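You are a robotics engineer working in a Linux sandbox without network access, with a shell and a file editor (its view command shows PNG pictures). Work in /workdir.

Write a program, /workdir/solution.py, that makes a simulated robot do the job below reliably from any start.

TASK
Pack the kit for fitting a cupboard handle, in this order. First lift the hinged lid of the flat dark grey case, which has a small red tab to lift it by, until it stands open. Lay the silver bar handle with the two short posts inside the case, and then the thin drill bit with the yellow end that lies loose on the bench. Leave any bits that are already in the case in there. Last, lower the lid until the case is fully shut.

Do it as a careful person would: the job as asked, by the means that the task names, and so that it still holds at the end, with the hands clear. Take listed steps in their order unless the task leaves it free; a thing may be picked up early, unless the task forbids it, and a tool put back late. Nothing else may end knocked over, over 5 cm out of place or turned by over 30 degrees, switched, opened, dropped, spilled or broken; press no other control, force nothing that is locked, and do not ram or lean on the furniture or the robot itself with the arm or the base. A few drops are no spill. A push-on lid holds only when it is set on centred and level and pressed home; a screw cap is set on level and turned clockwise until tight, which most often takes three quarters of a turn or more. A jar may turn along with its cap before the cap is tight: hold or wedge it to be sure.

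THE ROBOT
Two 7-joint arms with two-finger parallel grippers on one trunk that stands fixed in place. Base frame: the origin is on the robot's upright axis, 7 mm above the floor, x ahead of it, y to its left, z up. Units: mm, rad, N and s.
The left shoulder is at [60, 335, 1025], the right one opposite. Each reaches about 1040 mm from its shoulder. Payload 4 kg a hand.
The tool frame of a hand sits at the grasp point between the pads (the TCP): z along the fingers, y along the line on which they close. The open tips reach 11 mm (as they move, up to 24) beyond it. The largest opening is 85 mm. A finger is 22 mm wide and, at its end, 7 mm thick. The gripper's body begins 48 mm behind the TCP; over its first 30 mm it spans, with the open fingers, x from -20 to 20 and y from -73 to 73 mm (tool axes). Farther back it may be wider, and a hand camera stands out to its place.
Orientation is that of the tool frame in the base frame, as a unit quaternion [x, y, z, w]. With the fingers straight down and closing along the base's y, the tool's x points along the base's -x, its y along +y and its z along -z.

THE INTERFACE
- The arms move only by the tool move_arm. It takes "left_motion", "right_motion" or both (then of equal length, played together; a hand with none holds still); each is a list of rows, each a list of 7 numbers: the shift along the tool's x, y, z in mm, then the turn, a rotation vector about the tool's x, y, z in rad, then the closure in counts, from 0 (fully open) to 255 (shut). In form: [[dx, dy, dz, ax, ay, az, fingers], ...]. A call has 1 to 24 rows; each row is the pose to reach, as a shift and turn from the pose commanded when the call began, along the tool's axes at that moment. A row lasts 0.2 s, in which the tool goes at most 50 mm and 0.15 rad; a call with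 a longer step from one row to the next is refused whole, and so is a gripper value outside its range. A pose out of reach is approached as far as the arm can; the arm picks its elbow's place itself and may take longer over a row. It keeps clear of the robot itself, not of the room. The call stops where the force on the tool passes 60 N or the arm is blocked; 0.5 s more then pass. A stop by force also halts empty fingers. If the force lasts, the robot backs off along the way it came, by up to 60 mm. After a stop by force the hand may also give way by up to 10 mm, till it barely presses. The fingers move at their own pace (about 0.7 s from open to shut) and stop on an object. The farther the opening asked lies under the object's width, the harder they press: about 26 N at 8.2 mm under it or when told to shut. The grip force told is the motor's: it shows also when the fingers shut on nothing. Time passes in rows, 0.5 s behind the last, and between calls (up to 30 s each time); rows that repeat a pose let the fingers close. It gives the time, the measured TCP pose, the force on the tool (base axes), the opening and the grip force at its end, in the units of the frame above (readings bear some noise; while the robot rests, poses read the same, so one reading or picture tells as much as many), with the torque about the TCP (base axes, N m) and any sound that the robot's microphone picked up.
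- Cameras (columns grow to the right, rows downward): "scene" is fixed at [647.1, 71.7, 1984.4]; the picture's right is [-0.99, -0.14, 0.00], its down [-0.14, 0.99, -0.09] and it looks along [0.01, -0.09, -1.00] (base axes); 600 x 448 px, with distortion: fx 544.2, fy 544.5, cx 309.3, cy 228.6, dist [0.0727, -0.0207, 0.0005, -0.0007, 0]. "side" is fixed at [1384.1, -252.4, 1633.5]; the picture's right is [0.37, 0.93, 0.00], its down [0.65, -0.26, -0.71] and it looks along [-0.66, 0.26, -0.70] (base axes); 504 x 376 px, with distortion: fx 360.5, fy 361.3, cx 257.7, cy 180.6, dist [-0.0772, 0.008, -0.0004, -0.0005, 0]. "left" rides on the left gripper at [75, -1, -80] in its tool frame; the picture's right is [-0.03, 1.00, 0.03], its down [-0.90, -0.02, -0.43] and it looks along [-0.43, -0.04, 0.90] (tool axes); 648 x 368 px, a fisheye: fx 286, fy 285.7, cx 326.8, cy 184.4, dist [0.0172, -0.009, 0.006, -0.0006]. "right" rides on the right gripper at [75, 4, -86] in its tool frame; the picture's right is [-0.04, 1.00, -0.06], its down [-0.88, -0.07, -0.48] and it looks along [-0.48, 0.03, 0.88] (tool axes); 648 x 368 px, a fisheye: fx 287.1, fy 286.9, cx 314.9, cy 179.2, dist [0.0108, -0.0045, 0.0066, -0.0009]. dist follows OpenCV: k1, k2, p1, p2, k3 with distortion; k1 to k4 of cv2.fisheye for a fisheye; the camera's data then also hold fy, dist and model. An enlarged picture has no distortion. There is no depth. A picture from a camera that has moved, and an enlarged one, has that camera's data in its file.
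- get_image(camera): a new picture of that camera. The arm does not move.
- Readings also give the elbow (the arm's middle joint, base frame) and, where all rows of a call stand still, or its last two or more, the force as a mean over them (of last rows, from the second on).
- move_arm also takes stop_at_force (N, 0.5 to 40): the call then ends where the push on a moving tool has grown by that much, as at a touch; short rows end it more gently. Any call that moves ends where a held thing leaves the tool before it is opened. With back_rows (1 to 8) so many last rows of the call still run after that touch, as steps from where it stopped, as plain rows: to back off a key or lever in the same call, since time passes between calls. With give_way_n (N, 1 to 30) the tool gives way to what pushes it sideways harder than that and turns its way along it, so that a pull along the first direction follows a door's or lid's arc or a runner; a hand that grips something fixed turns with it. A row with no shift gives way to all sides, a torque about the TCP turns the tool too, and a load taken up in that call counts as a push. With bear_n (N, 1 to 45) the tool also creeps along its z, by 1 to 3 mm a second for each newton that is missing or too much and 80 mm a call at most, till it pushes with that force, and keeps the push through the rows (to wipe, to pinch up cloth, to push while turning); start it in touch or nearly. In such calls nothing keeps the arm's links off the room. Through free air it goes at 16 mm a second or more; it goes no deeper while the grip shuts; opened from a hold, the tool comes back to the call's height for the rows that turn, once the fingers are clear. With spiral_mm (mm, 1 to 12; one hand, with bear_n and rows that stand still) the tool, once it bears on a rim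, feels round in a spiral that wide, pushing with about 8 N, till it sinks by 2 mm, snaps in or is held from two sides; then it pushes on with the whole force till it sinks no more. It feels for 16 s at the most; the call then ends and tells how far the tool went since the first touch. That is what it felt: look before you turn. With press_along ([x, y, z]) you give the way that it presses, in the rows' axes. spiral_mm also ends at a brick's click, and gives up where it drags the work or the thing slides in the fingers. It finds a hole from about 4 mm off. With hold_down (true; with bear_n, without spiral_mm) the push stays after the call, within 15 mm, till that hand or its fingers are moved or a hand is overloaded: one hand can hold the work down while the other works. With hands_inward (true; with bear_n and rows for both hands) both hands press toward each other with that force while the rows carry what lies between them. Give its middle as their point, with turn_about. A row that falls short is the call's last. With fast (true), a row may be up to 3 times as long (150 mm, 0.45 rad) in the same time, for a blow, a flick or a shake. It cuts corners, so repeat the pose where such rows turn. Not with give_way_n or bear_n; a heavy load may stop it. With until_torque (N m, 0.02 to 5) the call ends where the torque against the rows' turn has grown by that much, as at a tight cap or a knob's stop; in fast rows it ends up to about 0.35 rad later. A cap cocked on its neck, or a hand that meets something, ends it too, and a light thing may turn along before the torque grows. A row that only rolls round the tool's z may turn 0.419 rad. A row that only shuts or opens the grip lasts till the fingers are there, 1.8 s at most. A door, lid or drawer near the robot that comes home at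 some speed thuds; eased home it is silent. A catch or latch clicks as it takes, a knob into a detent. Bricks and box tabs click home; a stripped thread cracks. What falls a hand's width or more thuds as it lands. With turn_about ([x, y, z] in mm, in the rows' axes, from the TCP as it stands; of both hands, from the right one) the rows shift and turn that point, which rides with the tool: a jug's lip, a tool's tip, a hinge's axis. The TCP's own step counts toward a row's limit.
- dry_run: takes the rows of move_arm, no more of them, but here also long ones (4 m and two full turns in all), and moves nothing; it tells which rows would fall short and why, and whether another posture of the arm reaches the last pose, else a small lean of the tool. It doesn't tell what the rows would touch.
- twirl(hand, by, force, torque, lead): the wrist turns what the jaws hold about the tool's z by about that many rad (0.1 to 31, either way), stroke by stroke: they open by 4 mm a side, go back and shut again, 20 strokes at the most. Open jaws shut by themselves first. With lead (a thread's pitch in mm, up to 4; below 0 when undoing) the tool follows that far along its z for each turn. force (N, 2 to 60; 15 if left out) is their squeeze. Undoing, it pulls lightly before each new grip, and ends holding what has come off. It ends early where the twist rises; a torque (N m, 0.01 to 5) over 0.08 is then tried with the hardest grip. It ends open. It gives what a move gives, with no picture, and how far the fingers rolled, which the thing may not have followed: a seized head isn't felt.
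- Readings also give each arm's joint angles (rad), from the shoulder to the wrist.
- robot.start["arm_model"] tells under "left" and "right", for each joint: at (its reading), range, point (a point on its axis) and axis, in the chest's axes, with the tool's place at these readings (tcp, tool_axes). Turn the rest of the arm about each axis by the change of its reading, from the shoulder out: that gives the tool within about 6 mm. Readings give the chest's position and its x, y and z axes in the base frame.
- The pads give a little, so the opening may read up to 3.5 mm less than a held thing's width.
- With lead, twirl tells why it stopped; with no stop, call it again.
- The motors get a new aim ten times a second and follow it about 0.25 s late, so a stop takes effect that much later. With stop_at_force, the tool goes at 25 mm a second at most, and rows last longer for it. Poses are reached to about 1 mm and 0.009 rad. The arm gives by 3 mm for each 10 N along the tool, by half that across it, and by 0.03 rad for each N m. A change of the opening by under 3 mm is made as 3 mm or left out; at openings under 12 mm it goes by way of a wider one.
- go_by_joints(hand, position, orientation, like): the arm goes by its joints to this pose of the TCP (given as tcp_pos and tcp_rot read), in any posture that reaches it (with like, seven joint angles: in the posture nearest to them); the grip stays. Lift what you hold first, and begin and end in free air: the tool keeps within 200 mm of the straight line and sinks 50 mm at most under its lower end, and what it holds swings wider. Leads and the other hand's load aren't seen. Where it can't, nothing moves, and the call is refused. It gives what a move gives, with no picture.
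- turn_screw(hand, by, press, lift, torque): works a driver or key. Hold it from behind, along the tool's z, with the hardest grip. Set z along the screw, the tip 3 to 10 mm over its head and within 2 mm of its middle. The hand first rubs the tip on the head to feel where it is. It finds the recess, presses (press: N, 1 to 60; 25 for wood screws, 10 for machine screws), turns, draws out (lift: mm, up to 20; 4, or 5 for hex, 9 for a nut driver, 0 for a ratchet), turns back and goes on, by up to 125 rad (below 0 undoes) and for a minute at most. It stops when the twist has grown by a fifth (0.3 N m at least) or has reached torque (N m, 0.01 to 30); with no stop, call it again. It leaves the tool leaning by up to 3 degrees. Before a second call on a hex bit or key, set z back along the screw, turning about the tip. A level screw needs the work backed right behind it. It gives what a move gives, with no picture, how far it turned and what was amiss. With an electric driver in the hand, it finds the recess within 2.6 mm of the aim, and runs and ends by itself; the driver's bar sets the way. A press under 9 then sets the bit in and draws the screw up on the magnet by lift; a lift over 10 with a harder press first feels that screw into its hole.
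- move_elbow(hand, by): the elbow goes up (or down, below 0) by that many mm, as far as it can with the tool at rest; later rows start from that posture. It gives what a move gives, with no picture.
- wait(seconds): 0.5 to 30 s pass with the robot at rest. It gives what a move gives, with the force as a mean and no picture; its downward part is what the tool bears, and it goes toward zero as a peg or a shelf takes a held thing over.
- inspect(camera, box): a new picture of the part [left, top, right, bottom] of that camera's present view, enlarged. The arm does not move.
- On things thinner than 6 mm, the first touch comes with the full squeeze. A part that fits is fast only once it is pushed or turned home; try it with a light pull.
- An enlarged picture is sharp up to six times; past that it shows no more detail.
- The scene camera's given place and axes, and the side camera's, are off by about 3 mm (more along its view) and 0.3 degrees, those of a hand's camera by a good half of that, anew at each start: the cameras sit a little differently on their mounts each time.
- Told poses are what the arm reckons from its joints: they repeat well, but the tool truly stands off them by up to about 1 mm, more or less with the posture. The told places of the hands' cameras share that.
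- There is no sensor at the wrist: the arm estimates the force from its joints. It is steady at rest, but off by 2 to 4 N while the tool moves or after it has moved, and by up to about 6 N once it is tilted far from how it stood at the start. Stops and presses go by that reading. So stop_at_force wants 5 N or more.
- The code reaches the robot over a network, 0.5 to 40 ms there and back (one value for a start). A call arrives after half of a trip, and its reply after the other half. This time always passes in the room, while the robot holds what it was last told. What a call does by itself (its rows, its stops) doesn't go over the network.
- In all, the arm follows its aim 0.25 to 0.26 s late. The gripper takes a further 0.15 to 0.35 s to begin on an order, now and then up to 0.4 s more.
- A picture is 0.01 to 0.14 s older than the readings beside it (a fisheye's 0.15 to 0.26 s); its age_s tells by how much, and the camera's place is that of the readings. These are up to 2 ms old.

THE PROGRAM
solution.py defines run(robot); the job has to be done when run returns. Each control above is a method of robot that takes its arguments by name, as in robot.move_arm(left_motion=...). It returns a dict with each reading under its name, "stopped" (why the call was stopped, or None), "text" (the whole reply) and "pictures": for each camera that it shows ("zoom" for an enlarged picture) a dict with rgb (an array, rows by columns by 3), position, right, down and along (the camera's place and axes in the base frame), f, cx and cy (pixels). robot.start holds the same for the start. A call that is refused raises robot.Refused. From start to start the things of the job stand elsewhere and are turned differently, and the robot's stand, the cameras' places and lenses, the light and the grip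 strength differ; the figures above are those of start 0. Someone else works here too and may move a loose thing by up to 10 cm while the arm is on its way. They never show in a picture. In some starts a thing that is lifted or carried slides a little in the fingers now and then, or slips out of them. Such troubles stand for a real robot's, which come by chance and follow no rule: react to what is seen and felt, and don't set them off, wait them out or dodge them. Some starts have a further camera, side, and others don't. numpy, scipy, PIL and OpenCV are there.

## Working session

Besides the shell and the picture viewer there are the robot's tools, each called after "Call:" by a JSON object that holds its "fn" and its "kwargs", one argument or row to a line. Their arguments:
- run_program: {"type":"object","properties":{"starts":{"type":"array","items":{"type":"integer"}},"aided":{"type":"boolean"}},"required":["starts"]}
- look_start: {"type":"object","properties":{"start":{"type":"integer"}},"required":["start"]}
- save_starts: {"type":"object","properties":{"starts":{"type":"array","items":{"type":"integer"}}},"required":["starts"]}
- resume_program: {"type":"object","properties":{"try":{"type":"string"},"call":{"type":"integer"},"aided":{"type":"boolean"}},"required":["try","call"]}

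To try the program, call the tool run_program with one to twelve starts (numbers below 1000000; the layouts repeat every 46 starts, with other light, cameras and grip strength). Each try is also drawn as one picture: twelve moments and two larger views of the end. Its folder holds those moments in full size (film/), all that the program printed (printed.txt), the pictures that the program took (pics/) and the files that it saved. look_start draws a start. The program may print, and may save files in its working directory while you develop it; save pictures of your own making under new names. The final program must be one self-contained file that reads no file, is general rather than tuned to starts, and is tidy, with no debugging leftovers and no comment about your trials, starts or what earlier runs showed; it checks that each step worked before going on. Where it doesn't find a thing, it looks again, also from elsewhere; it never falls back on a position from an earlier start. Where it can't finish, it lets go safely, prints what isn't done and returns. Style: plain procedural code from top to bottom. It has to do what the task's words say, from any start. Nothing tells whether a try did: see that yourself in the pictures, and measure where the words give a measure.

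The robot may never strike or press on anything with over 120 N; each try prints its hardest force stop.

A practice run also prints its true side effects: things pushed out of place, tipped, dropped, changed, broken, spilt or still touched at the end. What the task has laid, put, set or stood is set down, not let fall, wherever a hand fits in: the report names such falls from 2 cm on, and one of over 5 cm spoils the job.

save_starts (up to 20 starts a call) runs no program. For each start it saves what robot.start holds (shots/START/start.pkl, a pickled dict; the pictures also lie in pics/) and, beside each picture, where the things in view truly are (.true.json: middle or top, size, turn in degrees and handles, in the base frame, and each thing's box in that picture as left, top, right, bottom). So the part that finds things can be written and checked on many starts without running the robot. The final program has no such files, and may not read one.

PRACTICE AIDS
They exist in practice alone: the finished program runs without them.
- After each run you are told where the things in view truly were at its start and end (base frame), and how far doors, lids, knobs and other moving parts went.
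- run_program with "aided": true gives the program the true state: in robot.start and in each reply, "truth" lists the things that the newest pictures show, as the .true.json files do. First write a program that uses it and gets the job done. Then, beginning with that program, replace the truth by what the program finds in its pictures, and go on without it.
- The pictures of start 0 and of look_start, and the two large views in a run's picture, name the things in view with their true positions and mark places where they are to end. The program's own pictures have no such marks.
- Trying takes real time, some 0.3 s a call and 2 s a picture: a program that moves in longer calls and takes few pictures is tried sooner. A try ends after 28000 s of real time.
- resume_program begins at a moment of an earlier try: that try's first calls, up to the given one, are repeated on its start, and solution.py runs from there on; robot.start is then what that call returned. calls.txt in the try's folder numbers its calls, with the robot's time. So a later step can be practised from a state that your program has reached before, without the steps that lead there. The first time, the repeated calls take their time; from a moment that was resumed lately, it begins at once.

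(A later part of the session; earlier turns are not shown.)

```bash
cd /workdir; cat src/d_things.py src/e_arm.py
```

```text
# The handle's own x runs along its bar, with the posts toward +y; the bit's runs from its head along its shank.
THINGS = {
    "handle": {"width": 12.0, "grip range": 45.0,
               "boxes": [([-85, -6], [0, 6]), ([0, -6], [85, 6]), ([-71, 6], [-61, 32]), ([61, 6], [71, 32])]},
    "bit": {"width": 16.0, "grip range": 0.0,
            "boxes": [([-17, -8], [17, 8]), ([17, -2.5], [60, 2.5]), ([60, -2.5], [103, 2.5])]},
}
FINE_CELL = 2.0
LEAST_MATCH = 0.6


def off_parts(name, points):
    return np.array([box_distance(points[..., :2], low, high) for low, high in THINGS[name]["boxes"]])


def footprint(name):
    """Points that cover a thing, whether it is a little smaller or larger than drawn."""
    points = combinations(np.arange(-110, 111, 5), np.arange(-35, 36, 7), [0])
    return points[np.min([off_parts(name, points / size) for size in (0.9, 1, 1.1)], (0, 1)) < 0.5]


def grip_point(case, name, pose):
    """Where a thing is taken, in its own frame: off its middle and higher up if it leans on a wall of the case."""
    along = np.unique(footprint(name)[:, 0])
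    on_rim = along[abs(off_case(case, to_base(pose, np.outer(along, [1, 0, 0]))) + 4) < 4]
    if not len(on_rim):
        return np.zeros(3)
    rim = min(on_rim, key=abs)
    foot = along[0] if rim > 0 else along[-1]
    x = np.clip(rim, -THINGS[name]["grip range"], THINGS[name]["grip range"])
    jaws = off_case(case, to_base(pose, combinations([x - 13, x + 13], [-24, 24], [0])))
    over_wall = jaws.min() < 0 < jaws.max() or on_rim[0] < 0 < on_rim[-1]
    return np.array([x, 0, CASE_RIM * (1 if over_wall else (x - foot) / (rim - foot))])


def kit_distance(job, but=None):
    """A map of the distance to the things that are still to be packed."""
    distances = [off_parts(name, to_own(pose, map_points(0))).min(0) for name, pose in job["kit"].items() if name != but]
    return np.min([np.full(MAP_SHAPE, 1000.0), *distances], 0).clip(0)


def standing_out(picture, frame, half_size):
    """Fine maps round a pose: how much each cell differs from its wider surroundings, how yellow and how light it is."""
    x, y = (np.arange(-half, half + 1, FINE_CELL / 2) for half in half_size)
    view = top_view(picture, to_base(frame, combinations(x, y, [0])).reshape(len(x), -1, 3))
    view = cv2.GaussianBlur(view, (0, 0), 0.7)[::2, ::2].copy()
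    near, wide = (np.log(layer + np.float32(25)) for layer in (view, cv2.medianBlur(view, 41)))
    red, green, blue = np.moveaxis(near - wide, -1, 0)
    difference = np.linalg.norm([green / 0.3, (red - green) / 0.14, (red - blue) / 0.3], axis=0)
    yellow = np.minimum(green - 0.7 * red - 0.3 * blue, (near[..., 0] - near[..., 2]) / 2)
    return np.tanh(ndimage.grey_closing(difference, 2)**2), yellow, near[..., 0]


def thing_pattern(name):
    """Points on and round a thing, with weights for each part and each end: on it, beside it, one flank less the other."""
    points = combinations(np.arange(-126, 127, FINE_CELL), np.arange(-24, 49, FINE_CELL), [0])
    away = off_parts(name, points)
    weights = []
    for (low, high), off in zip(THINGS[name]["boxes"], away):
        across = np.subtract(high, low).argmin()
        flanks = (off == away.min(0)) & (off > 3) & (off < 12)
        side = np.sign(points[:, across] - (low[across] + high[across]) / 2)
        weights.append([off < 0, flanks, flanks & (side > 0), flanks & (side < 0)])
    for end in (-1, 1):
        on_axis = (abs(points[:, 1]) < 3) & (end * points[:, 0] > 0)
        beyond = on_axis & (away.min(0) > 3) & (away.min(0) < 20)
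        weights.append([on_axis & (away.min(0) < 0), beyond, beyond, beyond])
    used = np.any(weights, (0, 1))
    inside, outside, left, right = (np.array(weights)[..., used] / np.sum(weights, -1, keepdims=True)).swapaxes(0, 1)
    return points[used], inside, outside, left - right


def likely_places(shows, name):
    """Maps of how well a thing's pattern fits at each cell, and of the yaw at which it does."""
    points, inside, outside, _ = thing_pattern(name)
    best, best_yaw = np.zeros((2,) + shows.shape)
    for yaw in np.radians(np.arange(0, 360, 4)):
        kernel = np.zeros((145, 145), np.float32)
        for size in (0.93, 1, 1.07):
            cells = np.rint(apply(spin(2, yaw), points * size) / FINE_CELL).astype(int) + 72
            np.add.at(kernel, (cells[:, 0], cells[:, 1]), (inside - 1.5 * outside).mean(0))
        score = cv2.filter2D(shows, -1, cv2.GaussianBlur(kernel, (0, 0), 0.6))
        best, best_yaw = np.maximum(score, best), np.where(score > best, yaw, best_yaw)
    return best, best_yaw


def fit_thing(layers, name, pose):
    """Slide and stretch a thing's pattern over the fine maps to where it fits best; gives the match and the pose."""
    points, inside, outside, sides = thing_pattern(name)
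    random = np.random.default_rng(0)
    guess = np.r_[pose, 1]
    for spread in (4, 3, 2, 1, 0.5, 0):
        changes = random.normal(size=(150, 5)) * spread * [1.5, 0.5, 0, 0.008, 0.015]
        tries = guess + np.column_stack([apply(spin(2, pose[3]), changes[:, :3]), changes[:, 3:]])
        tries[:, 4] = tries[:, 4].clip(0.88, 1.15)
        spots = np.moveaxis(to_base(tries[:, None], points * tries[:, None, 4:])[..., :2], -1, 0) / FINE_CELL
        contrast = ndimage.map_coordinates(layers[0], spots, order=1) @ (inside - outside).T
        guess = tries[np.argsort(-contrast.sum(1))[:4]].mean(0)
    yellow, light = (ndimage.map_coordinates(layer, spots[:, 0], order=1) for layer in layers[1:])
    contrast = contrast[0] - np.maximum(abs(sides @ light) - 0.25, 0)
    match = (contrast.mean() + contrast.min()) / 2
    if name == "bit":
        match -= 3 * max(0.1 - np.percentile(yellow[off_parts(name, points)[0] < 6], 95), 0)
    return match, guess[:4]


def match_thing(job, picture, name, near, radius):
    """The likeliest poses of a thing within this radius of a point and at its height, each with its match."""
    half = FINE_CELL * (radius // FINE_CELL) + 130
    corner = np.r_[near[:3] - [half, half, 0], 0]
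    layers = standing_out(picture, np.r_[near[:3] + THINGS[name]["width"] / 2 * UP, 0], (half, half))
    score, yaws = likely_places(layers[0], name)
    peaks = score == ndimage.maximum_filter(score, 9)
    poses = np.column_stack([np.argwhere(peaks) * FINE_CELL, 0 * yaws[peaks], yaws[peaks]])[np.argsort(-score[peaks])]
    wanted = (np.linalg.norm(poses[:, :2] - half, axis=1) < radius) & (read_map(job["to edge"], poses + corner) > 0)
    found = [fit_thing(layers, name, pose) for pose in poses[wanted][:4 + radius // 60]]
    return [(match, pose + corner) for match, pose in sorted(found, key=lambda entry: -entry[0])]


def case_contents(picture, case):
    """A fine map of the case's floor, from 0 where it is bare to 1 where something lies."""
    shows = standing_out(picture, case + [0, 0, CASE_FLOOR + 8, 0], CASE_INSIDE)[0]
    cells = np.dstack([*np.indices(shows.shape) * FINE_CELL - CASE_INSIDE[:, None, None], np.full(shows.shape, CASE_FLOOR + 8)])
    ray = to_own(case, picture["position"]) - cells
    for height in (CASE_FLOOR, CASE_RIM):
        crossing = cells + ray * (height - cells[..., 2:]) / ray[..., 2:]
        shows = shows * (abs(crossing[..., :2]) < CASE_INSIDE - 6).all(-1)
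    return ndimage.gaussian_filter(ndimage.grey_closing(shows, 5), 0.7)


def lies_inside(case, name, pose):
    points = to_own(case, to_base(pose, footprint(name)))
    return (abs(points[:, :2]) < CASE_INSIDE + 7).all()

# ---------------------------------------------------------------- arm model
# A tool pose is a 4 x 4 matrix. A posture is seven joint angles, counted alike for both arms.

UPPER_ARM, FOREARM, WRIST_TO_TCP = 420.8, 314.3, 309.5
JOINT_SIGNS = {"left": np.array([-1, 1, 1, 1, 1, 1, 1]), "right": np.array([1, 1, -1, 1, -1, 1, -1])}
SHOULDER = {"left": np.array([60.0, 330.0, 1025.0]), "right": np.array([60.0, -330.0, 1025.0])}
OUTWARD = {"left": 1, "right": -1}
FINGER_HALF_WIDTH = 11.0
SHOULDER_TORQUE, ARM_WEIGHTS = 34000.0, (17.8, 20.7, 10.6)


def tool_pose(rotation, position):
    shape = np.broadcast_shapes(rotation.shape[:-2], position.shape[:-1])
    pose = np.zeros(shape + (4, 4))
    pose[..., :3, :3], pose[..., :3, 3], pose[..., 3, 3] = rotation, position, 1
    return pose


def tool_at(pose, grasp):
    """The tool pose that has this grasp on a thing with this pose."""
    return tool_pose(spin(2, pose[..., 3]), pose[..., :3]) @ grasp


def shifted(tool, by):
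    return tool_pose(tool[..., :3, :3], tool[..., :3, 3] + by)


def drawn_back(tool, by):
    return shifted(tool, -by * tool[..., :3, 2])


def tool_distance(a, b):
    return np.linalg.norm((a - b)[..., :3, :] * [100, 100, 100, 1], axis=(-1, -2))


def tip_reach(opening):
    return np.interp(opening, [0, 20, 35, 50, 70, 85], [24, 24, 23, 21, 16.5, 11])


def posture_for(hand, tool):
    """The elbow-up posture for a tool pose; a stretched one where the pose is too far."""
    wrist = drawn_back(tool, WRIST_TO_TCP)[..., :3, 3] - SHOULDER[hand]
    bearing = np.arctan2(wrist[..., 1], wrist[..., 0])
    elbow = np.arccos(np.clip(((wrist**2).sum(-1) - UPPER_ARM**2 - FOREARM**2) / (2 * UPPER_ARM * FOREARM), -1, 1))
    lean = (np.arctan2(np.hypot(wrist[..., 0], wrist[..., 1]), wrist[..., 2])
            - np.arctan2(FOREARM * np.sin(elbow), UPPER_ARM + FOREARM * np.cos(elbow)))
    m = spin(1, -lean - elbow) @ spin(2, -bearing) @ tool[..., :3, :3]
    twist, bend = np.arctan2(m[..., 1, 2], m[..., 0, 2]), np.arccos(np.clip(m[..., 2, 2], -1, 1))
    roll = np.arctan2(-m[..., 2, 1], m[..., 2, 0])
    return np.stack([bearing, lean, 0 * lean, elbow, twist, bend, roll], -1)


def arm_places(hand, posture):
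    """The elbow, the wrist and the tool pose of a posture."""
    q = np.moveaxis(posture, -1, 0)
    upper = spin(2, q[0]) @ spin(1, q[1])
    lower = upper @ spin(2, q[2]) @ spin(1, q[3])
    rotation = lower @ spin(2, q[4]) @ spin(1, q[5]) @ spin(2, q[6] + np.pi)
    elbow = SHOULDER[hand] + UPPER_ARM * upper[..., 2]
    wrist = elbow + FOREARM * lower[..., 2]
    return elbow, wrist, tool_pose(rotation, wrist + WRIST_TO_TCP * rotation[..., 2])


def ease(job, hand, tool):
    """How far (rad) a tool pose keeps from the arm's limits and from the unseen room beside the work."""
    bearing, _, _, elbow, twist, bend, roll = np.moveaxis(posture_for(hand, tool), -1, 0)
    return np.min([job["sector"][hand] + 0.3 - OUTWARD[hand] * bearing, elbow - 0.3, 2.45 - elbow,
                   2.7 - abs(twist), bend - 0.3, 2.0 - bend, 2.85 - abs(roll)], 0)


def spare_lift(hand, tool):
    """The upward force left to the tool while the shoulder bears the weights at the elbow, the wrist and the tool."""
    posture = posture_for(hand, tool)
    ahead = apply(spin(2, posture[..., 0]), [1, 0, 0])
    levers = [((point - SHOULDER[hand]) * ahead).sum(-1) for point in (*arm_places(hand, posture)[:2], tool[..., :3, 3])]
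    return (SHOULDER_TORQUE - np.tensordot(ARM_WEIGHTS, levers, 1)) / np.maximum(levers[2], 1)


def hand_balls(tool, opening):
    """Balls (x, y, z, radius) that cover the hand, less its finger pads."""
    balls = [(0, 0, -72, 34), (0, 0, -112, 42), (0, 0, -152, 48), (0, 0, -205, 48), (0, 0, -255, 48),
             (0, 0, -WRIST_TO_TCP, 58), (-35, 0, -98, 29), (80, 0, -98, 28), (50, 0, -112, 24)]
    for s in (-1, 1):
        balls += [(0, s * (opening / 2 + 12), tip_reach(opening) - 46, 20), (0, s * (opening / 4 + 28), -46, 21),
                  (0, s * 47, -70, 24), (55, s * 25, -148, 30)]
    balls = np.array(balls)
    centres = balls[:, :3] @ np.swapaxes(tool[..., :3, :3], -1, -2) + tool[..., None, :3, 3]
    return np.concatenate([centres, np.broadcast_to(balls[:, 3:], centres.shape[:-1] + (1,))], -1)


def arm_balls(hand, posture, opening):
    elbow, wrist, tool = arm_places(hand, posture)
    centres = np.stack([elbow + (end - elbow) * t for end in (wrist, SHOULDER[hand]) for t in (0.2, 0.4, 0.6, 0.8)]
                       + [elbow], -2)
    links = np.concatenate([centres, np.full(centres.shape[:-1] + (1,), 68.0)], -1)
    return np.concatenate([hand_balls(tool, opening), links], -2)


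def ball_gap(these, those):
    apart = np.linalg.norm(these[..., :, None, :3] - those[..., None, :, :3], axis=-1)
    return (apart - these[..., :, None, 3] - those[..., None, :, 3]).min((-1, -2))
```

```bash
cd /workdir; cat src/f_plan.py src/g_move.py
```

```text
# ---------------------------------------------------------------- planning
# A grasp is a tool pose in the frame of the thing that it takes.

PINCH = np.array([CASE_FRONT + 7, 0.0, CASE_RIM])
LAST_PITCHES = np.radians([-23, -28, -34, -42])
CLUTTER_HEIGHT = 45.0
STANDOFF = 70.0
CARRY_HEIGHT = 52.0
LIKELY_SPOTS = {"handle": [(43, -10, 90)], "bit": [(0, 96, -90), (45, 90, 180)]}


def case_gap(balls, case, lid_angle):
    """How far these balls keep from the case and its lid."""
    own = to_own(case[..., None, :], balls[..., :3])
    base = box_distance(own, [-CASE_FRONT, -CASE_END, -50], [CASE_FRONT, CASE_END, CASE_RIM])
    own = lid_point(own, -np.asarray(lid_angle)[..., None])
    lid = box_distance(own, [-CASE_FRONT, -CASE_END, CASE_RIM], [CASE_FRONT, CASE_END, CASE_TOP])
    tab = box_distance(own, [0, -TAB_WIDTH / 2, CASE_RIM], [CASE_FRONT + TAB_LENGTH, TAB_WIDTH / 2, CASE_TOP])
    return (np.min([base, lid, tab], 0) - balls[..., 3]).min(-1)


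def bench_gap(job, balls):
    """How far these balls keep from the bench and from what lies about on it."""
    height = balls[..., 2] - job["case"][2]
    tools = np.hypot(read_map(job["to clutter"], balls), np.maximum(height - CLUTTER_HEIGHT, 0))
    kit = np.hypot(read_map(job["to kit"], balls), np.maximum(height - 16, 0))
    return (np.min([height, tools, kit], 0) - balls[..., 3]).min(-1)


def tab_grasp(pitch, skew, flip):
    """Pinching the shut tab by its sides; a pitch below 0 leans the hand over the lid."""
    level = spin(1, np.pi + pitch)
    outward, inward = -level[..., 0], level[..., 2]
    depth = np.where(pitch < 0, inward @ [TAB_LENGTH, 0, CASE_RIM - CASE_TOP] + 3, 0)
    root = [CASE_FRONT, 0, 0] + np.where(pitch < 0, CASE_TOP, CASE_RIM - 3)[..., None] * UP
    tips = root + (FINGER_HALF_WIDTH + 2) * outward + (depth + TAB_WIDTH / 2 * abs(np.sin(skew)))[..., None] * inward
    rotation = level @ spin(0, skew) @ spin(2, flip)
    grip_line = 10 + TAB_WIDTH / 2 * abs(np.sin(skew))[..., None]
    return tool_pose(rotation, tips - grip_line * inward - (tip_reach(TAB_WIDTH) - grip_line) * rotation[..., 2])


def swung(grasp, lid_angle, last_pitch):
    """The grasp on the tab at another angle of the lid.

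    The tab pivots between the pads only until the lid is steep; after that their friction would drag the case along.
    """
    pivot = LID_OPEN + last_pitch - np.arctan2(-grasp[..., 0, 2], -grasp[..., 2, 2])
    turn = spin(1, pivot * np.minimum(lid_angle / LID_STEEP, 1) - lid_angle)
    return tool_pose(turn @ grasp[..., :3, :3], lid_point(PINCH, lid_angle) + apply(turn, grasp[..., :3, 3] - PINCH))


def brace_grasp(bearing):
    """Shut fingertips against the front wall, under the tab."""
    rotation = spin(2, bearing) @ spin(1, np.radians(180 + 62))
    top_corner = apply(rotation, [FINGER_HALF_WIDTH, 0, tip_reach(0)])
    return tool_pose(rotation, [CASE_FRONT, 0, 26] - top_corner + 7 * abs(np.sin(bearing))[..., None] * [1, 0, 0])


def approach_ease(job, hand, tool):
    return np.minimum(ease(job, hand, tool), ease(job, hand, drawn_back(tool, STANDOFF)))


def way_ease(job, hand, tools):
    """The least ease along ways of tool poses; below 0 where a joint would have to pass through its end."""
    jumps = abs(np.diff(posture_for(hand, tools), axis=-2)).max((-1, -2), initial=0)
    return np.where(jumps < 1, ease(job, hand, tools).min(-1), -1)


def strain(room):
    """A cost that grows as the room to a limit shrinks, and is endless beyond it."""
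    return np.where(room > 0, 4 * np.maximum(0.25 - room, 0), np.inf)


def lid_options(job, hand, cases):
    """For each pose of the case: the ways to pinch the tab and to brace the wall, and what each costs."""
    angles = np.radians(combinations([-5, -15, -25, -35, -45], [-15, 0, 15], [0, 180]))
    bearings = np.radians(np.arange(-30, 31, 10))
    pinches, braces = tab_grasp(*angles.T), brace_grasp(bearings)
    pinch_cost = strain(approach_ease(job, hand, tool_at(cases[:, None], pinches)))
    lift = spare_lift(hand, tool_at(cases[:, None], pinches))
    pinch_cost += 8 * (angles[:, 0] + 0.4)**2 + 4 * abs(angles[:, 1]) + (job["catch force"] / np.maximum(lift, 1))**4
    pinch_cost[ease(job, hand, tool_at(cases[:, None], swung(pinches, LID_OPEN, LAST_PITCHES[0]))) < 0] = np.inf
    brace_cost = 2 * abs(bearings)
    for back in (0, 50):
        tool = tool_at(cases[:, None], shifted(braces, [back, 0, 0]))
        clear = bench_gap(job, hand_balls(tool, 0)) > 2
        brace_cost = brace_cost + strain(np.where(clear, ease(job, OTHER[hand], tool), -1)) / 2
    return pinches, pinch_cost, braces, brace_cost


def plan_lid(job, case):
    """Which hand lifts the tab and how, while the other holds the case down against its catch."""
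    plans = []
    lid_angles = np.linspace(0, LID_OPEN, 11)
    for hand in HANDS:
        pinches, pinch_cost, braces, brace_cost = lid_options(job, hand, case[None])
        if np.isinf(brace_cost).all():
            continue
        helper = arm_balls(OTHER[hand], posture_for(OTHER[hand], tool_at(case, braces)), 0)
        for i in np.flatnonzero(np.isfinite(pinch_cost[0])):
            apart = ball_gap(arm_balls(hand, posture_for(hand, tool_at(case, pinches[i])), TAB_WIDTH), helper)
            pair_cost = brace_cost[0] + strain((apart - 6) / 100)
            arcs = tool_at(case, swung(pinches[i], lid_angles, LAST_PITCHES[:, None]))
            room = np.minimum(way_ease(job, hand, arcs), ease(job, hand, drawn_back(arcs[:, -1], 45)))
            clear = case_gap(hand_balls(arcs, TAB_WIDTH), case, lid_angles).min(1) > 3
            arc_cost = strain(np.where(clear, room, -1)) + 10 * (LAST_PITCHES - LAST_PITCHES[-1])**2
            plans.append({"cost": pinch_cost[0, i] + pair_cost.min() + arc_cost.min(), "hand": hand, "pinch": pinches[i],
                          "brace": braces[pair_cost.argmin()], "last pitch": LAST_PITCHES[arc_cost.argmin()]})
    return cheapest(plans)


def cheapest(plans):
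    return min((p for p in plans if p and np.isfinite(p["cost"])), key=lambda p: p["cost"], default=None)


def pick_options(job, hand, name):
    """The grasps with which this hand reaches a slim thing that lies along its own x, and what each costs."""
    pose = job["kit"][name]
    pitch, skew, flip = np.radians(combinations(np.arange(-50, 51, 10), [-8, 0, 8], [0, 180])).T
    rotation = spin(0, skew) @ spin(1, np.pi + pitch) @ spin(2, flip)
    tips = np.column_stack([-7 * np.clip(2 * pitch, -1, 1), 0 * pitch,
                            FINGER_HALF_WIDTH * abs(np.sin(pitch)) + 14 * abs(np.sin(skew))])
    grasps = tool_pose(rotation, grip_point(job["case"], name, pose) + tips - tip_reach(0) * rotation[..., 2])
    tools = tool_at(pose, grasps)
    room = np.minimum(approach_ease(job, hand, tools), ease(job, hand, shifted(tools, CARRY_HEIGHT * UP)))
    balls = hand_balls(grasps, 40)
    cost = strain(np.where((balls[..., 2] - balls[..., 3]).min(1) > 12, room, -1)) + pitch**2 + 5 * abs(skew)
    return grasps[np.isfinite(cost)], cost[np.isfinite(cost)]


def packing_cost(job, cases):
    """For each pose of the case, how hard it is to bring the loose things into it."""
    total = np.zeros(len(cases))
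    for name, pose in job["kit"].items():
        best = np.full(len(cases), np.inf)
        for hand in HANDS:
            grasps, cost = pick_options(job, hand, name)
            if not len(grasps):
                continue
            free = case_gap(hand_balls(tool_at(pose, grasps), 45), cases[:, None], LID_OPEN) > 15
            for x, y, degrees in LIKELY_SPOTS[name]:
                inside = tool_at(np.array([x, y, CASE_FLOOR, np.radians(degrees)]), grasps)
                fits = case_gap(hand_balls(inside, 20), np.zeros(4), LID_OPEN) > -8
                room = ease(job, hand, shifted(tool_at(cases[:, None], inside), CARRY_HEIGHT * UP)) - 0.05
                best = np.minimum(best, (cost + strain(np.where(free & fits, room, -1))).min(1))
        behind_lid = to_own(cases, pose[:3])[:, 0] < -CASE_FRONT
        total += np.minimum(best, 8) + 2 * behind_lid
    return total


def standing_room(job, cases):
    """How far (mm) the case keeps from the things on the bench and from its edge, which only the ends may overhang."""
    spots = combinations(np.linspace(-CASE_FRONT, CASE_FRONT, 6), np.linspace(-CASE_END, CASE_END, 9), [0])
    spots = np.vstack([spots, combinations([CASE_FRONT + 25], [-35, 0, 35], [0])])
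    to_things = read_map(np.minimum(job["to clutter"], job["to kit"]), to_base(cases[..., None, :], spots))
    to_edge = read_map(job["to edge"], to_base(cases[..., None, :], spots.clip(-CASE_FRONT - 15, CASE_FRONT + 15)))
    return np.minimum(to_things, to_edge).min(-1)


def ways_between(start, goal, reach):
    """Ways of two straight legs, turning either way round, the shortest first; and their lengths."""
    detours = np.random.default_rng(0).uniform([-reach, -reach, 0, -0.5], [reach, reach, 0, 0.5], (50, 4))
    detours[0] = 0
    turn = wrap(goal[3] - start[3])
    ways = []
    for whole in (turn, turn - np.copysign(2 * np.pi, turn)):
        end = np.r_[goal[:3], start[3] + whole]
        middles = (start + end) / 2 + detours * [1, 1, 1, whole]
        ways.append(np.concatenate([np.linspace(start, middles, 12, False), np.linspace(middles, end, 13)]))
    ways = np.concatenate(ways, 1).swapaxes(0, 1)
    lengths = np.linalg.norm(np.diff(ways, axis=1) * [1, 1, 1, 150], axis=-1).sum(1)
    return ways[np.argsort(lengths)], np.sort(lengths)


def plan_slide(job, way):
    """One grasp on the tab that holds while the shut case slides through these poses."""
    pitch, skew, flip = np.radians(combinations(np.arange(-40, 21, 10), [-15, -8, 0, 8, 15], [0, 180])).T
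    grasps = tab_grasp(pitch, skew, flip)
    tools = tool_at(way, grasps[:, None])
    clear = case_gap(hand_balls(grasps, 70), np.zeros(4), 0.0) > 0
    plans = []
    for hand in HANDS:
        room = np.minimum(way_ease(job, hand, tools), approach_ease(job, hand, tools[:, [0, -1]]).min(1))
        cost = strain(np.where(clear, room, -1)) + 2 * (pitch + 0.15)**2 + 5 * abs(skew)
        plans.append({"cost": cost.min(), "hand": hand, "pinch": grasps[cost.argmin()], "way": way})
    return cheapest(plans)


def plan_way(job, start, goal):
    """A way for the case that touches nothing, with a grasp that lasts along it."""
    ways, lengths = ways_between(start, goal, 120)
    wanted = np.minimum(standing_room(job, np.array([start, goal])), 24)[:, None]
    from_ends = np.linalg.norm((ways[:, None] - ways[:, [0, -1], None]) * [1, 1, 1, 150], axis=-1)
    short = np.minimum((wanted + 0.1 * from_ends).min(1), 24) - standing_room(job, ways)
    costs = lengths / 200 + 0.15 * np.maximum(short.max(1), 0) + np.where(short.max(1) > 10, np.inf, 0)
    for i in np.argsort(costs)[:4]:
        plan = np.isfinite(costs[i]) and plan_slide(job, ways[i])
        if plan:
            return {**plan, "cost": plan["cost"] + costs[i]}
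    return None


def work_places(job):
    """Poses of the case on the free bench at which both hands can work on it, the best first."""
    here = job["case"]
    cases = here + combinations(np.arange(-480, 481, 24), np.arange(-600, 601, 24), [0], np.radians(np.arange(-180, 180, 12)))
    tabs = to_base(cases, PINCH)
    cases = cases[np.all([np.linalg.norm(tabs - SHOULDER[hand], axis=1) < 1000 for hand in HANDS], 0)]
    cases = cases[read_map(job["to edge"], cases) > CASE_FRONT]
    cases = np.vstack([here, cases[standing_room(job, cases) > 22]])
    costs = []
    for hand in HANDS:
        _, pinch_cost, _, brace_cost = lid_options(job, hand, cases)
        costs.append(pinch_cost.min(1) + brace_cost.min(1))
    cost = np.min(costs, 0)
    cases, cost = cases[np.isfinite(cost)], cost[np.isfinite(cost)]
    packing = packing_cost(job, cases)
    travel = np.linalg.norm((cases - here) * [1, 1, 1, 150], axis=1)
    bound = cost + packing + travel / 200 + (travel > 0)
    return [(cases[i], packing[i], bound[i]) for i in np.argsort(bound)]


def plan_work_place(job):
    """Where to work on the case, and how to slide it there unless it can stay."""
    best = None
    for case, packing, bound in work_places(job)[:150]:
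        if best and best["cost"] < bound + 0.3:
            break
        lid = plan_lid(job, case)
        move = lid and ({"cost": -1} if (case == job["case"]).all() else plan_way(job, job["case"], case))
        if move:
            best = cheapest([best, {**move, "cost": move["cost"] + 1 + lid["cost"] + packing}])
    return best


def plan_press(job, points):
    """Shut fingertips on each of these points in turn, leaning no more than the reach needs."""
    lean, flip = np.radians(combinations(np.arange(0, 51, 5), [0, 90, -90])).T
    plans = []
    for hand in HANDS:
        toward = SHOULDER[hand] - points[0]
        rotation = spin(2, np.arctan2(toward[1], toward[0])) @ spin(1, np.pi + lean) @ spin(2, flip)
        corner = np.column_stack([-FINGER_HALF_WIDTH * np.cos(flip), 7 * np.sin(flip), 0 * flip]) * (lean > 0)[:, None]
        tools = tool_pose(rotation, points[:, None] - apply(rotation, corner + [0, 0, tip_reach(0)]))
        room = np.minimum(approach_ease(job, hand, tools), ease(job, hand, shifted(tools, 40 * UP))).min(0)
        clear = case_gap(hand_balls(tools, 0), job["case"], job["lid"]).min(0) > (10 if job["lid"] else 0)
        cost = strain(np.where(clear, room, -1)) + lean + abs(flip)
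        plans.append({"cost": cost.min(), "hand": hand, "tools": tools[:, cost.argmin()]})
    return cheapest(plans)


def plan_view(job, point, distance, along, hands=HANDS):
    """A tool pose from which the hand's camera looks down on a point, its wide side along this yaw."""
    lean, roll = np.radians(combinations(np.arange(0, 61, 10), np.arange(-150, 151, 30))).T
    plans = []
    for hand in hands:
        toward = SHOULDER[hand] - point
        rotation = spin(2, np.arctan2(toward[1], toward[0])) @ spin(1, np.pi + lean) @ spin(2, roll)
        tools = tool_pose(rotation, point - apply(rotation, [30, 0, distance]))
        sight = apply(rotation, unit(np.array([-45, 0, distance + 80])))
        clear = case_gap(hand_balls(tools, 85), job["case"], job["lid"]) > 25
        askew = abs(rotation[..., 1] @ [-np.sin(along), np.cos(along), 0])
        cost = strain(np.where(clear, ease(job, hand, tools), -1)) + 3 * np.arccos(-sight[:, 2]) + askew
        plans.append({"cost": cost.min() + (hand not in job["out"]), "hand": hand, "tool": tools[cost.argmin()]})
    return cheapest(plans)


def spots_in_case(job, name):
    """Places for a thing in the case's frame, a few for each yaw, and how much it would meet the contents there."""
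    body = footprint(name)
    fingers = combinations([-12, 0, 12], np.outer([-1, 1], THINGS[name]["width"] / 2 + np.array([3, 7, 11])).ravel(), [0])
    thin = ndimage.gaussian_filter(job["contents"], 1)
    thick = ndimage.gaussian_filter(ndimage.grey_opening(job["contents"], 7)**2, 2.5)
    spots, costs = [], []
    for yaw in np.radians(np.arange(0, 360, 15)):
        poses = combinations(np.arange(-3, 52, 3), np.arange(-100, 101, 4), [CASE_FLOOR], [yaw])
        cost = -0.004 * poses[:, 0]
        for part, thin_cost, thick_cost in ((body, 1, 10), (fingers, 2, 1)):
            points = to_base(poses[:, None], part)[..., :2]
            cells = np.moveaxis((points + CASE_INSIDE) / FINE_CELL, -1, 0)
            on_thin, on_thick = (ndimage.map_coordinates(layer, cells, order=1) for layer in (thin, thick))
            to_wall = (CASE_INSIDE - abs(points)).min((1, 2))
            cost += 5 * on_thin.mean(1) + thin_cost * on_thin.max(1) + thick_cost * on_thick.max(1)
            cost += strain((to_wall - 3.5) / 30)
        for zone in (poses[:, 1] < -40, abs(poses[:, 1]) <= 40, poses[:, 1] > 40):
            for row in (poses[:, 0] < 43, poses[:, 0] > 43):
                best = np.where(zone & row, cost, np.inf)
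                if np.isfinite(best.min()):
                    spots.append(poses[best.argmin()])
                    costs.append(best.min())
    good = np.array(costs) < min(costs) + 2.5
    return np.array(spots)[good], np.array(costs)[good]


def plan_carry(job, name, hand, grasp, goal, detour, rise):
    """A way that keeps over the free bench and clear of the lid, this much over the lowest one that clears the rim."""
    lifted = np.array([job["kit"][name], goal])
    lifted[:, 2] = job["case"][2] + CARRY_HEIGHT
    ways, lengths = ways_between(*lifted, detour)
    ways[:, 1:-1, 2] += rise
    tools = tool_at(ways, grasp)
    load = to_base(ways[:, :, None], footprint(name)[::3] + 8 * UP)
    load = np.concatenate([load, np.full(load.shape[:-1] + (1,), 8.0)], -1)
    gap = np.minimum(case_gap(hand_balls(tools, 20), job["case"], job["lid"]), 2.5 * case_gap(load, job["case"], job["lid"]))
    room = np.where(gap.min(1) > 0, way_ease(job, hand, tools) + 0.05, -1)
    hazard = np.maximum(110 - read_map(job["to edge"], ways), 0) + np.maximum(50 - read_map(job["to clutter"], ways), 0)
    cost = lengths / 500 + rise / 20 + strain(room) + (np.maximum(30 - gap, 0)**2 / 60 + hazard / 10).mean(1)
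    return {"cost": cost.min(), "hand": hand, "grasp": grasp, "way": ways[cost.argmin()]}


def plan_transfer(job, name):
    """Which hand takes a thing, how, and where it lays it in the case."""
    pose, case = job["kit"][name], job["case"]
    spots, spot_cost = spots_in_case(job, name)
    goals = np.column_stack([to_base(case, spots[:, :3]), case[3] + spots[:, 3]])
    options = []
    for hand in HANDS:
        for grasp, grasp_cost in zip(*pick_options(job, hand, name)):
            tool = tool_at(pose, grasp)
            if case_gap(hand_balls(np.array([tool, drawn_back(tool, STANDOFF)]), 35), case, job["lid"]).min() < -6:
                continue
            tools = tool_at(goals, grasp)
            gap = case_gap(hand_balls(tools, 20), case, job["lid"])
            room = np.minimum(approach_ease(job, hand, tools), ease(job, hand, shifted(tools, CARRY_HEIGHT * UP)))
            costs = grasp_cost + spot_cost + strain(room) + strain((gap + 8) / 60)
            options += [(costs[i], hand, grasp, i) for i in np.flatnonzero(np.isfinite(costs))]
    best = None
    for detour, rise in ((200, 0), (400, 0), (200, 190)):
        for cost, hand, grasp, i in sorted(options, key=lambda option: option[0])[:60]:
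            if best and best["cost"] < cost + detour / 130 + rise / 20:
                break
            plan = plan_carry(job, name, hand, grasp, goals[i], detour, rise)
            best = cheapest([best, {**plan, "cost": cost + plan["cost"]}])
    return best


def plan_draw(job, name):
    """Where fingertips can draw a far thing over free bench, so that a hand can then take it."""
    pose = job["case"] if name == "case" else job["kit"][name]
    length, heading = combinations(np.arange(40, 301, 20), np.radians(np.arange(0, 360, 15))).T
    goals = pose + np.column_stack([np.cos(heading), np.sin(heading), 0 * length, 0 * length]) * length[:, None]
    ways = np.linspace(pose, goals, 12, axis=1)
    if name == "case":
        room = standing_room(job, ways)
    else:
        points = to_base(ways[:, :, None], footprint(name))
        room = np.min([read_map(job["to clutter"], points), read_map(job["to edge"], points),
                       read_map(kit_distance(job, but=name), points), off_case(job["case"], points) - 20], 0).min(-1)
    plans = []
    for i in np.flatnonzero((room.min(1) >= min(room[0, 0] - 5, 15)) & (room[:, -1] > 25)):
        if name == "case":
            later = plan_slide(job, goals[i:i + 1])
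            later = later["cost"] if later else np.inf
            spot = 30 * unit(goals[i, :3] - pose[:3]) + CASE_TOP * UP
        else:
            later = packing_cost({**job, "kit": {name: goals[i]}}, job["case"][None])[0]
            spot = 3 * unit((pose[:3] - goals[i, :3])) + THINGS[name]["width"] * UP
        press = later < 8 and plan_press(job, ways[i, :, :3] + spot)
        if press:
            plans.append({**press, "cost": press["cost"] + 2 * later + length[i] / 150, "goal": goals[i]})
    return cheapest(plans)


# ---------------------------------------------------------------- moving

def call(job, control, **arguments):
    reply = getattr(job["robot"], control)(**arguments)
    job["reading"].update(reply)
    job["latched"] |= "click" in reply["text"]
    return reply


def photo(job, camera):
    return call(job, "get_image", camera=camera)["pictures"][camera]


def close_up(job, camera, picture, point):
    """An enlarged picture of what lies round a point, from the fixed camera that took this picture."""
    corners = project(picture, point + combinations([-130, 130], [-130, 130], [0]))
    box = np.clip([corners.min(0), corners.max(0)], 0, picture["rgb"].shape[1::-1])
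    if (box[1] - box[0]).min() < 20:
        return picture
    return call(job, "inspect", camera=camera, box=box.ravel().astype(int).tolist())["pictures"]["zoom"]


def reading(job, hand, name):
    return np.array(job["reading"][f"{hand}_{name}"], float)


def tool_now(job, hand):
    return tool_pose(Rotation.from_quat(reading(job, hand, "tcp_rot")).as_matrix(), reading(job, hand, "tcp_pos"))


def posture_now(job, hand):
    return JOINT_SIGNS[hand] * reading(job, hand, "joint angles")


def motion_row(job, hand, start, tool):
    change = np.linalg.inv(start) @ tool
    closure = round(3 * (85 - job["opening"][hand]))
    return np.r_[change[:3, 3], Rotation.from_matrix(change[:3, :3]).as_rotvec(), closure].tolist()


def move(job, hand, tools, step=25.0, **options):
    """Move in straight lines through these tool poses; False if the robot stopped or fell short on the way."""
    path = [tool_now(job, hand)]
    for tool in tools:
        last = path[-1]
        shift, turn = tool[:3, 3] - last[:3, 3], Rotation.from_matrix(last[:3, :3].T @ tool[:3, :3]).as_rotvec()
        count = int(max(np.linalg.norm(shift), 220 * np.linalg.norm(turn)) / step) + 1
        path += [tool_pose(last[:3, :3] @ Rotation.from_rotvec(turn * t).as_matrix(), last[:3, 3] + shift * t)
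                 for t in np.linspace(0, 1, count + 1)[1:]]
    for first in range(1, len(path), 24):
        stage = path[first:first + 24]
        rows = [motion_row(job, hand, path[first - 1], tool) for tool in stage]
        if "bear_n" in options:
            options["press_along"] = (-UP @ path[first - 1][:3, :3]).tolist()
        stopped = call(job, "move_arm", **{f"{hand}_motion": rows}, **options)["stopped"]
        if stopped or tool_distance(tool_now(job, hand), stage[-1]) > 25:
            return False
    return True


def nudge(job, shifts, count=1):
    """Shift the aims of one hand or both, together."""
    motions = {}
    for hand, shift in shifts.items():
        tool = tool_now(job, hand)
        motions[f"{hand}_motion"] = [motion_row(job, hand, tool, shifted(tool, shift * t))
                                     for t in np.linspace(0, 1, count + 1)[1:]]
    return not call(job, "move_arm", **motions)["stopped"]


def grip(job, hand, opening):
    """Ask for an opening; gives the one that the fingers reached."""
    if opening != job["opening"][hand]:
        job["opening"][hand] = opening
        nudge(job, {hand: np.zeros(3)})
    return reading(job, hand, "opening")


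def swing_joints(job, hand, goal, splits=3):
    """Go to a posture by the joints, in shorter stages where the robot refuses a long one."""
    tool = arm_places(hand, goal)[2]
    try:
        return not call(job, "go_by_joints", hand=hand, position=tool[:3, 3].tolist(),
                        orientation=Rotation.from_matrix(tool[:3, :3]).as_quat().tolist(),
                        like=(JOINT_SIGNS[hand] * goal).tolist())["stopped"]
    except job["robot"].Refused:
        if not splits:
            return move(job, hand, [tool])
    middle = (posture_now(job, hand) + goal) / 2
    return swing_joints(job, hand, middle, splits - 1) and swing_joints(job, hand, goal, splits - 1)


def fly(job, hand, goal):
    """Take an empty hand through free air to a posture, raising the arm as far as that needs."""
    start = posture_now(job, hand)
    other = arm_balls(OTHER[hand], posture_now(job, OTHER[hand]), 60)
    opening = job["opening"][hand]
    routes = []
    for first, last in combinations([0, 0.15, 0.35, 0.6], [0, 0.15, 0.35, 0.6]):
        raised = [q - by * np.eye(7)[1] for q, by in ((start, first), (goal, last)) if by and q[1] - by > -0.3]
        stops = [start, *raised, goal]
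        path = np.vstack([np.linspace(a, b, 25) for a, b in zip(stops, stops[1:])])
        tools = arm_places(hand, path)[2]
        tips = np.stack([tools @ [0, s * (opening / 2 + 5), 10, 1] for s in (-1, 1)], 1) * [1, 1, 1, 16]
        balls = np.concatenate([arm_balls(hand, path, opening), tips], 1)
        gap = np.min([case_gap(balls, job["case"], job["lid"]), bench_gap(job, balls), ball_gap(balls, other)], 0)
        from_ends = np.linalg.norm(tools[:, None, :3, 3] - tools[[0, -1], :3, 3], axis=-1)
        wanted = np.minimum((gap[[0, -1]] - 5 + 0.1 * from_ends).min(1), 40)
        routes.append({"cost": max((wanted - gap).max(), 0) + 3 * len(raised) + 5 * (first + last), "stops": stops[1:]})
    return all(swing_joints(job, hand, stop) for stop in cheapest(routes)["stops"])


def park(job, hand):
    """Fold an arm up beside its shoulder, clear of the work."""
    if hand in job["out"]:
        go = fly if "to clutter" in job else swing_joints
        go(job, hand, np.array([job["rest"][hand], -0.2, 0, 1.65, 0, 1.65, 0]))
        job["out"].discard(hand)


def reach_out(job, hand, tool, opening, alone=True):
    if alone:
        park(job, OTHER[hand])
    job["out"].add(hand)
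    arrived = fly(job, hand, posture_for(hand, tool))
    grip(job, hand, opening)
    return arrived


def touch_down(job, hand, tool, above, below):
    """Lower the tool onto something near this pose; gives how far over the pose it touched, or None."""
    if not move(job, hand, [shifted(tool, above * UP)], step=15):
        return None
    move(job, hand, [shifted(tool, -below * UP)], step=3, stop_at_force=7)
    return tool_now(job, hand)[2, 3] - tool[2, 3] if job["reading"]["stopped"] else None


def lower_load(job, hand):
    """Lower what a hand holds until it rests on whatever lies below."""
    tool = tool_now(job, hand)
    move(job, hand, [shifted(tool, (job["case"][2] + 15 - tool[2, 3]) * UP)], step=3, stop_at_force=7)
```

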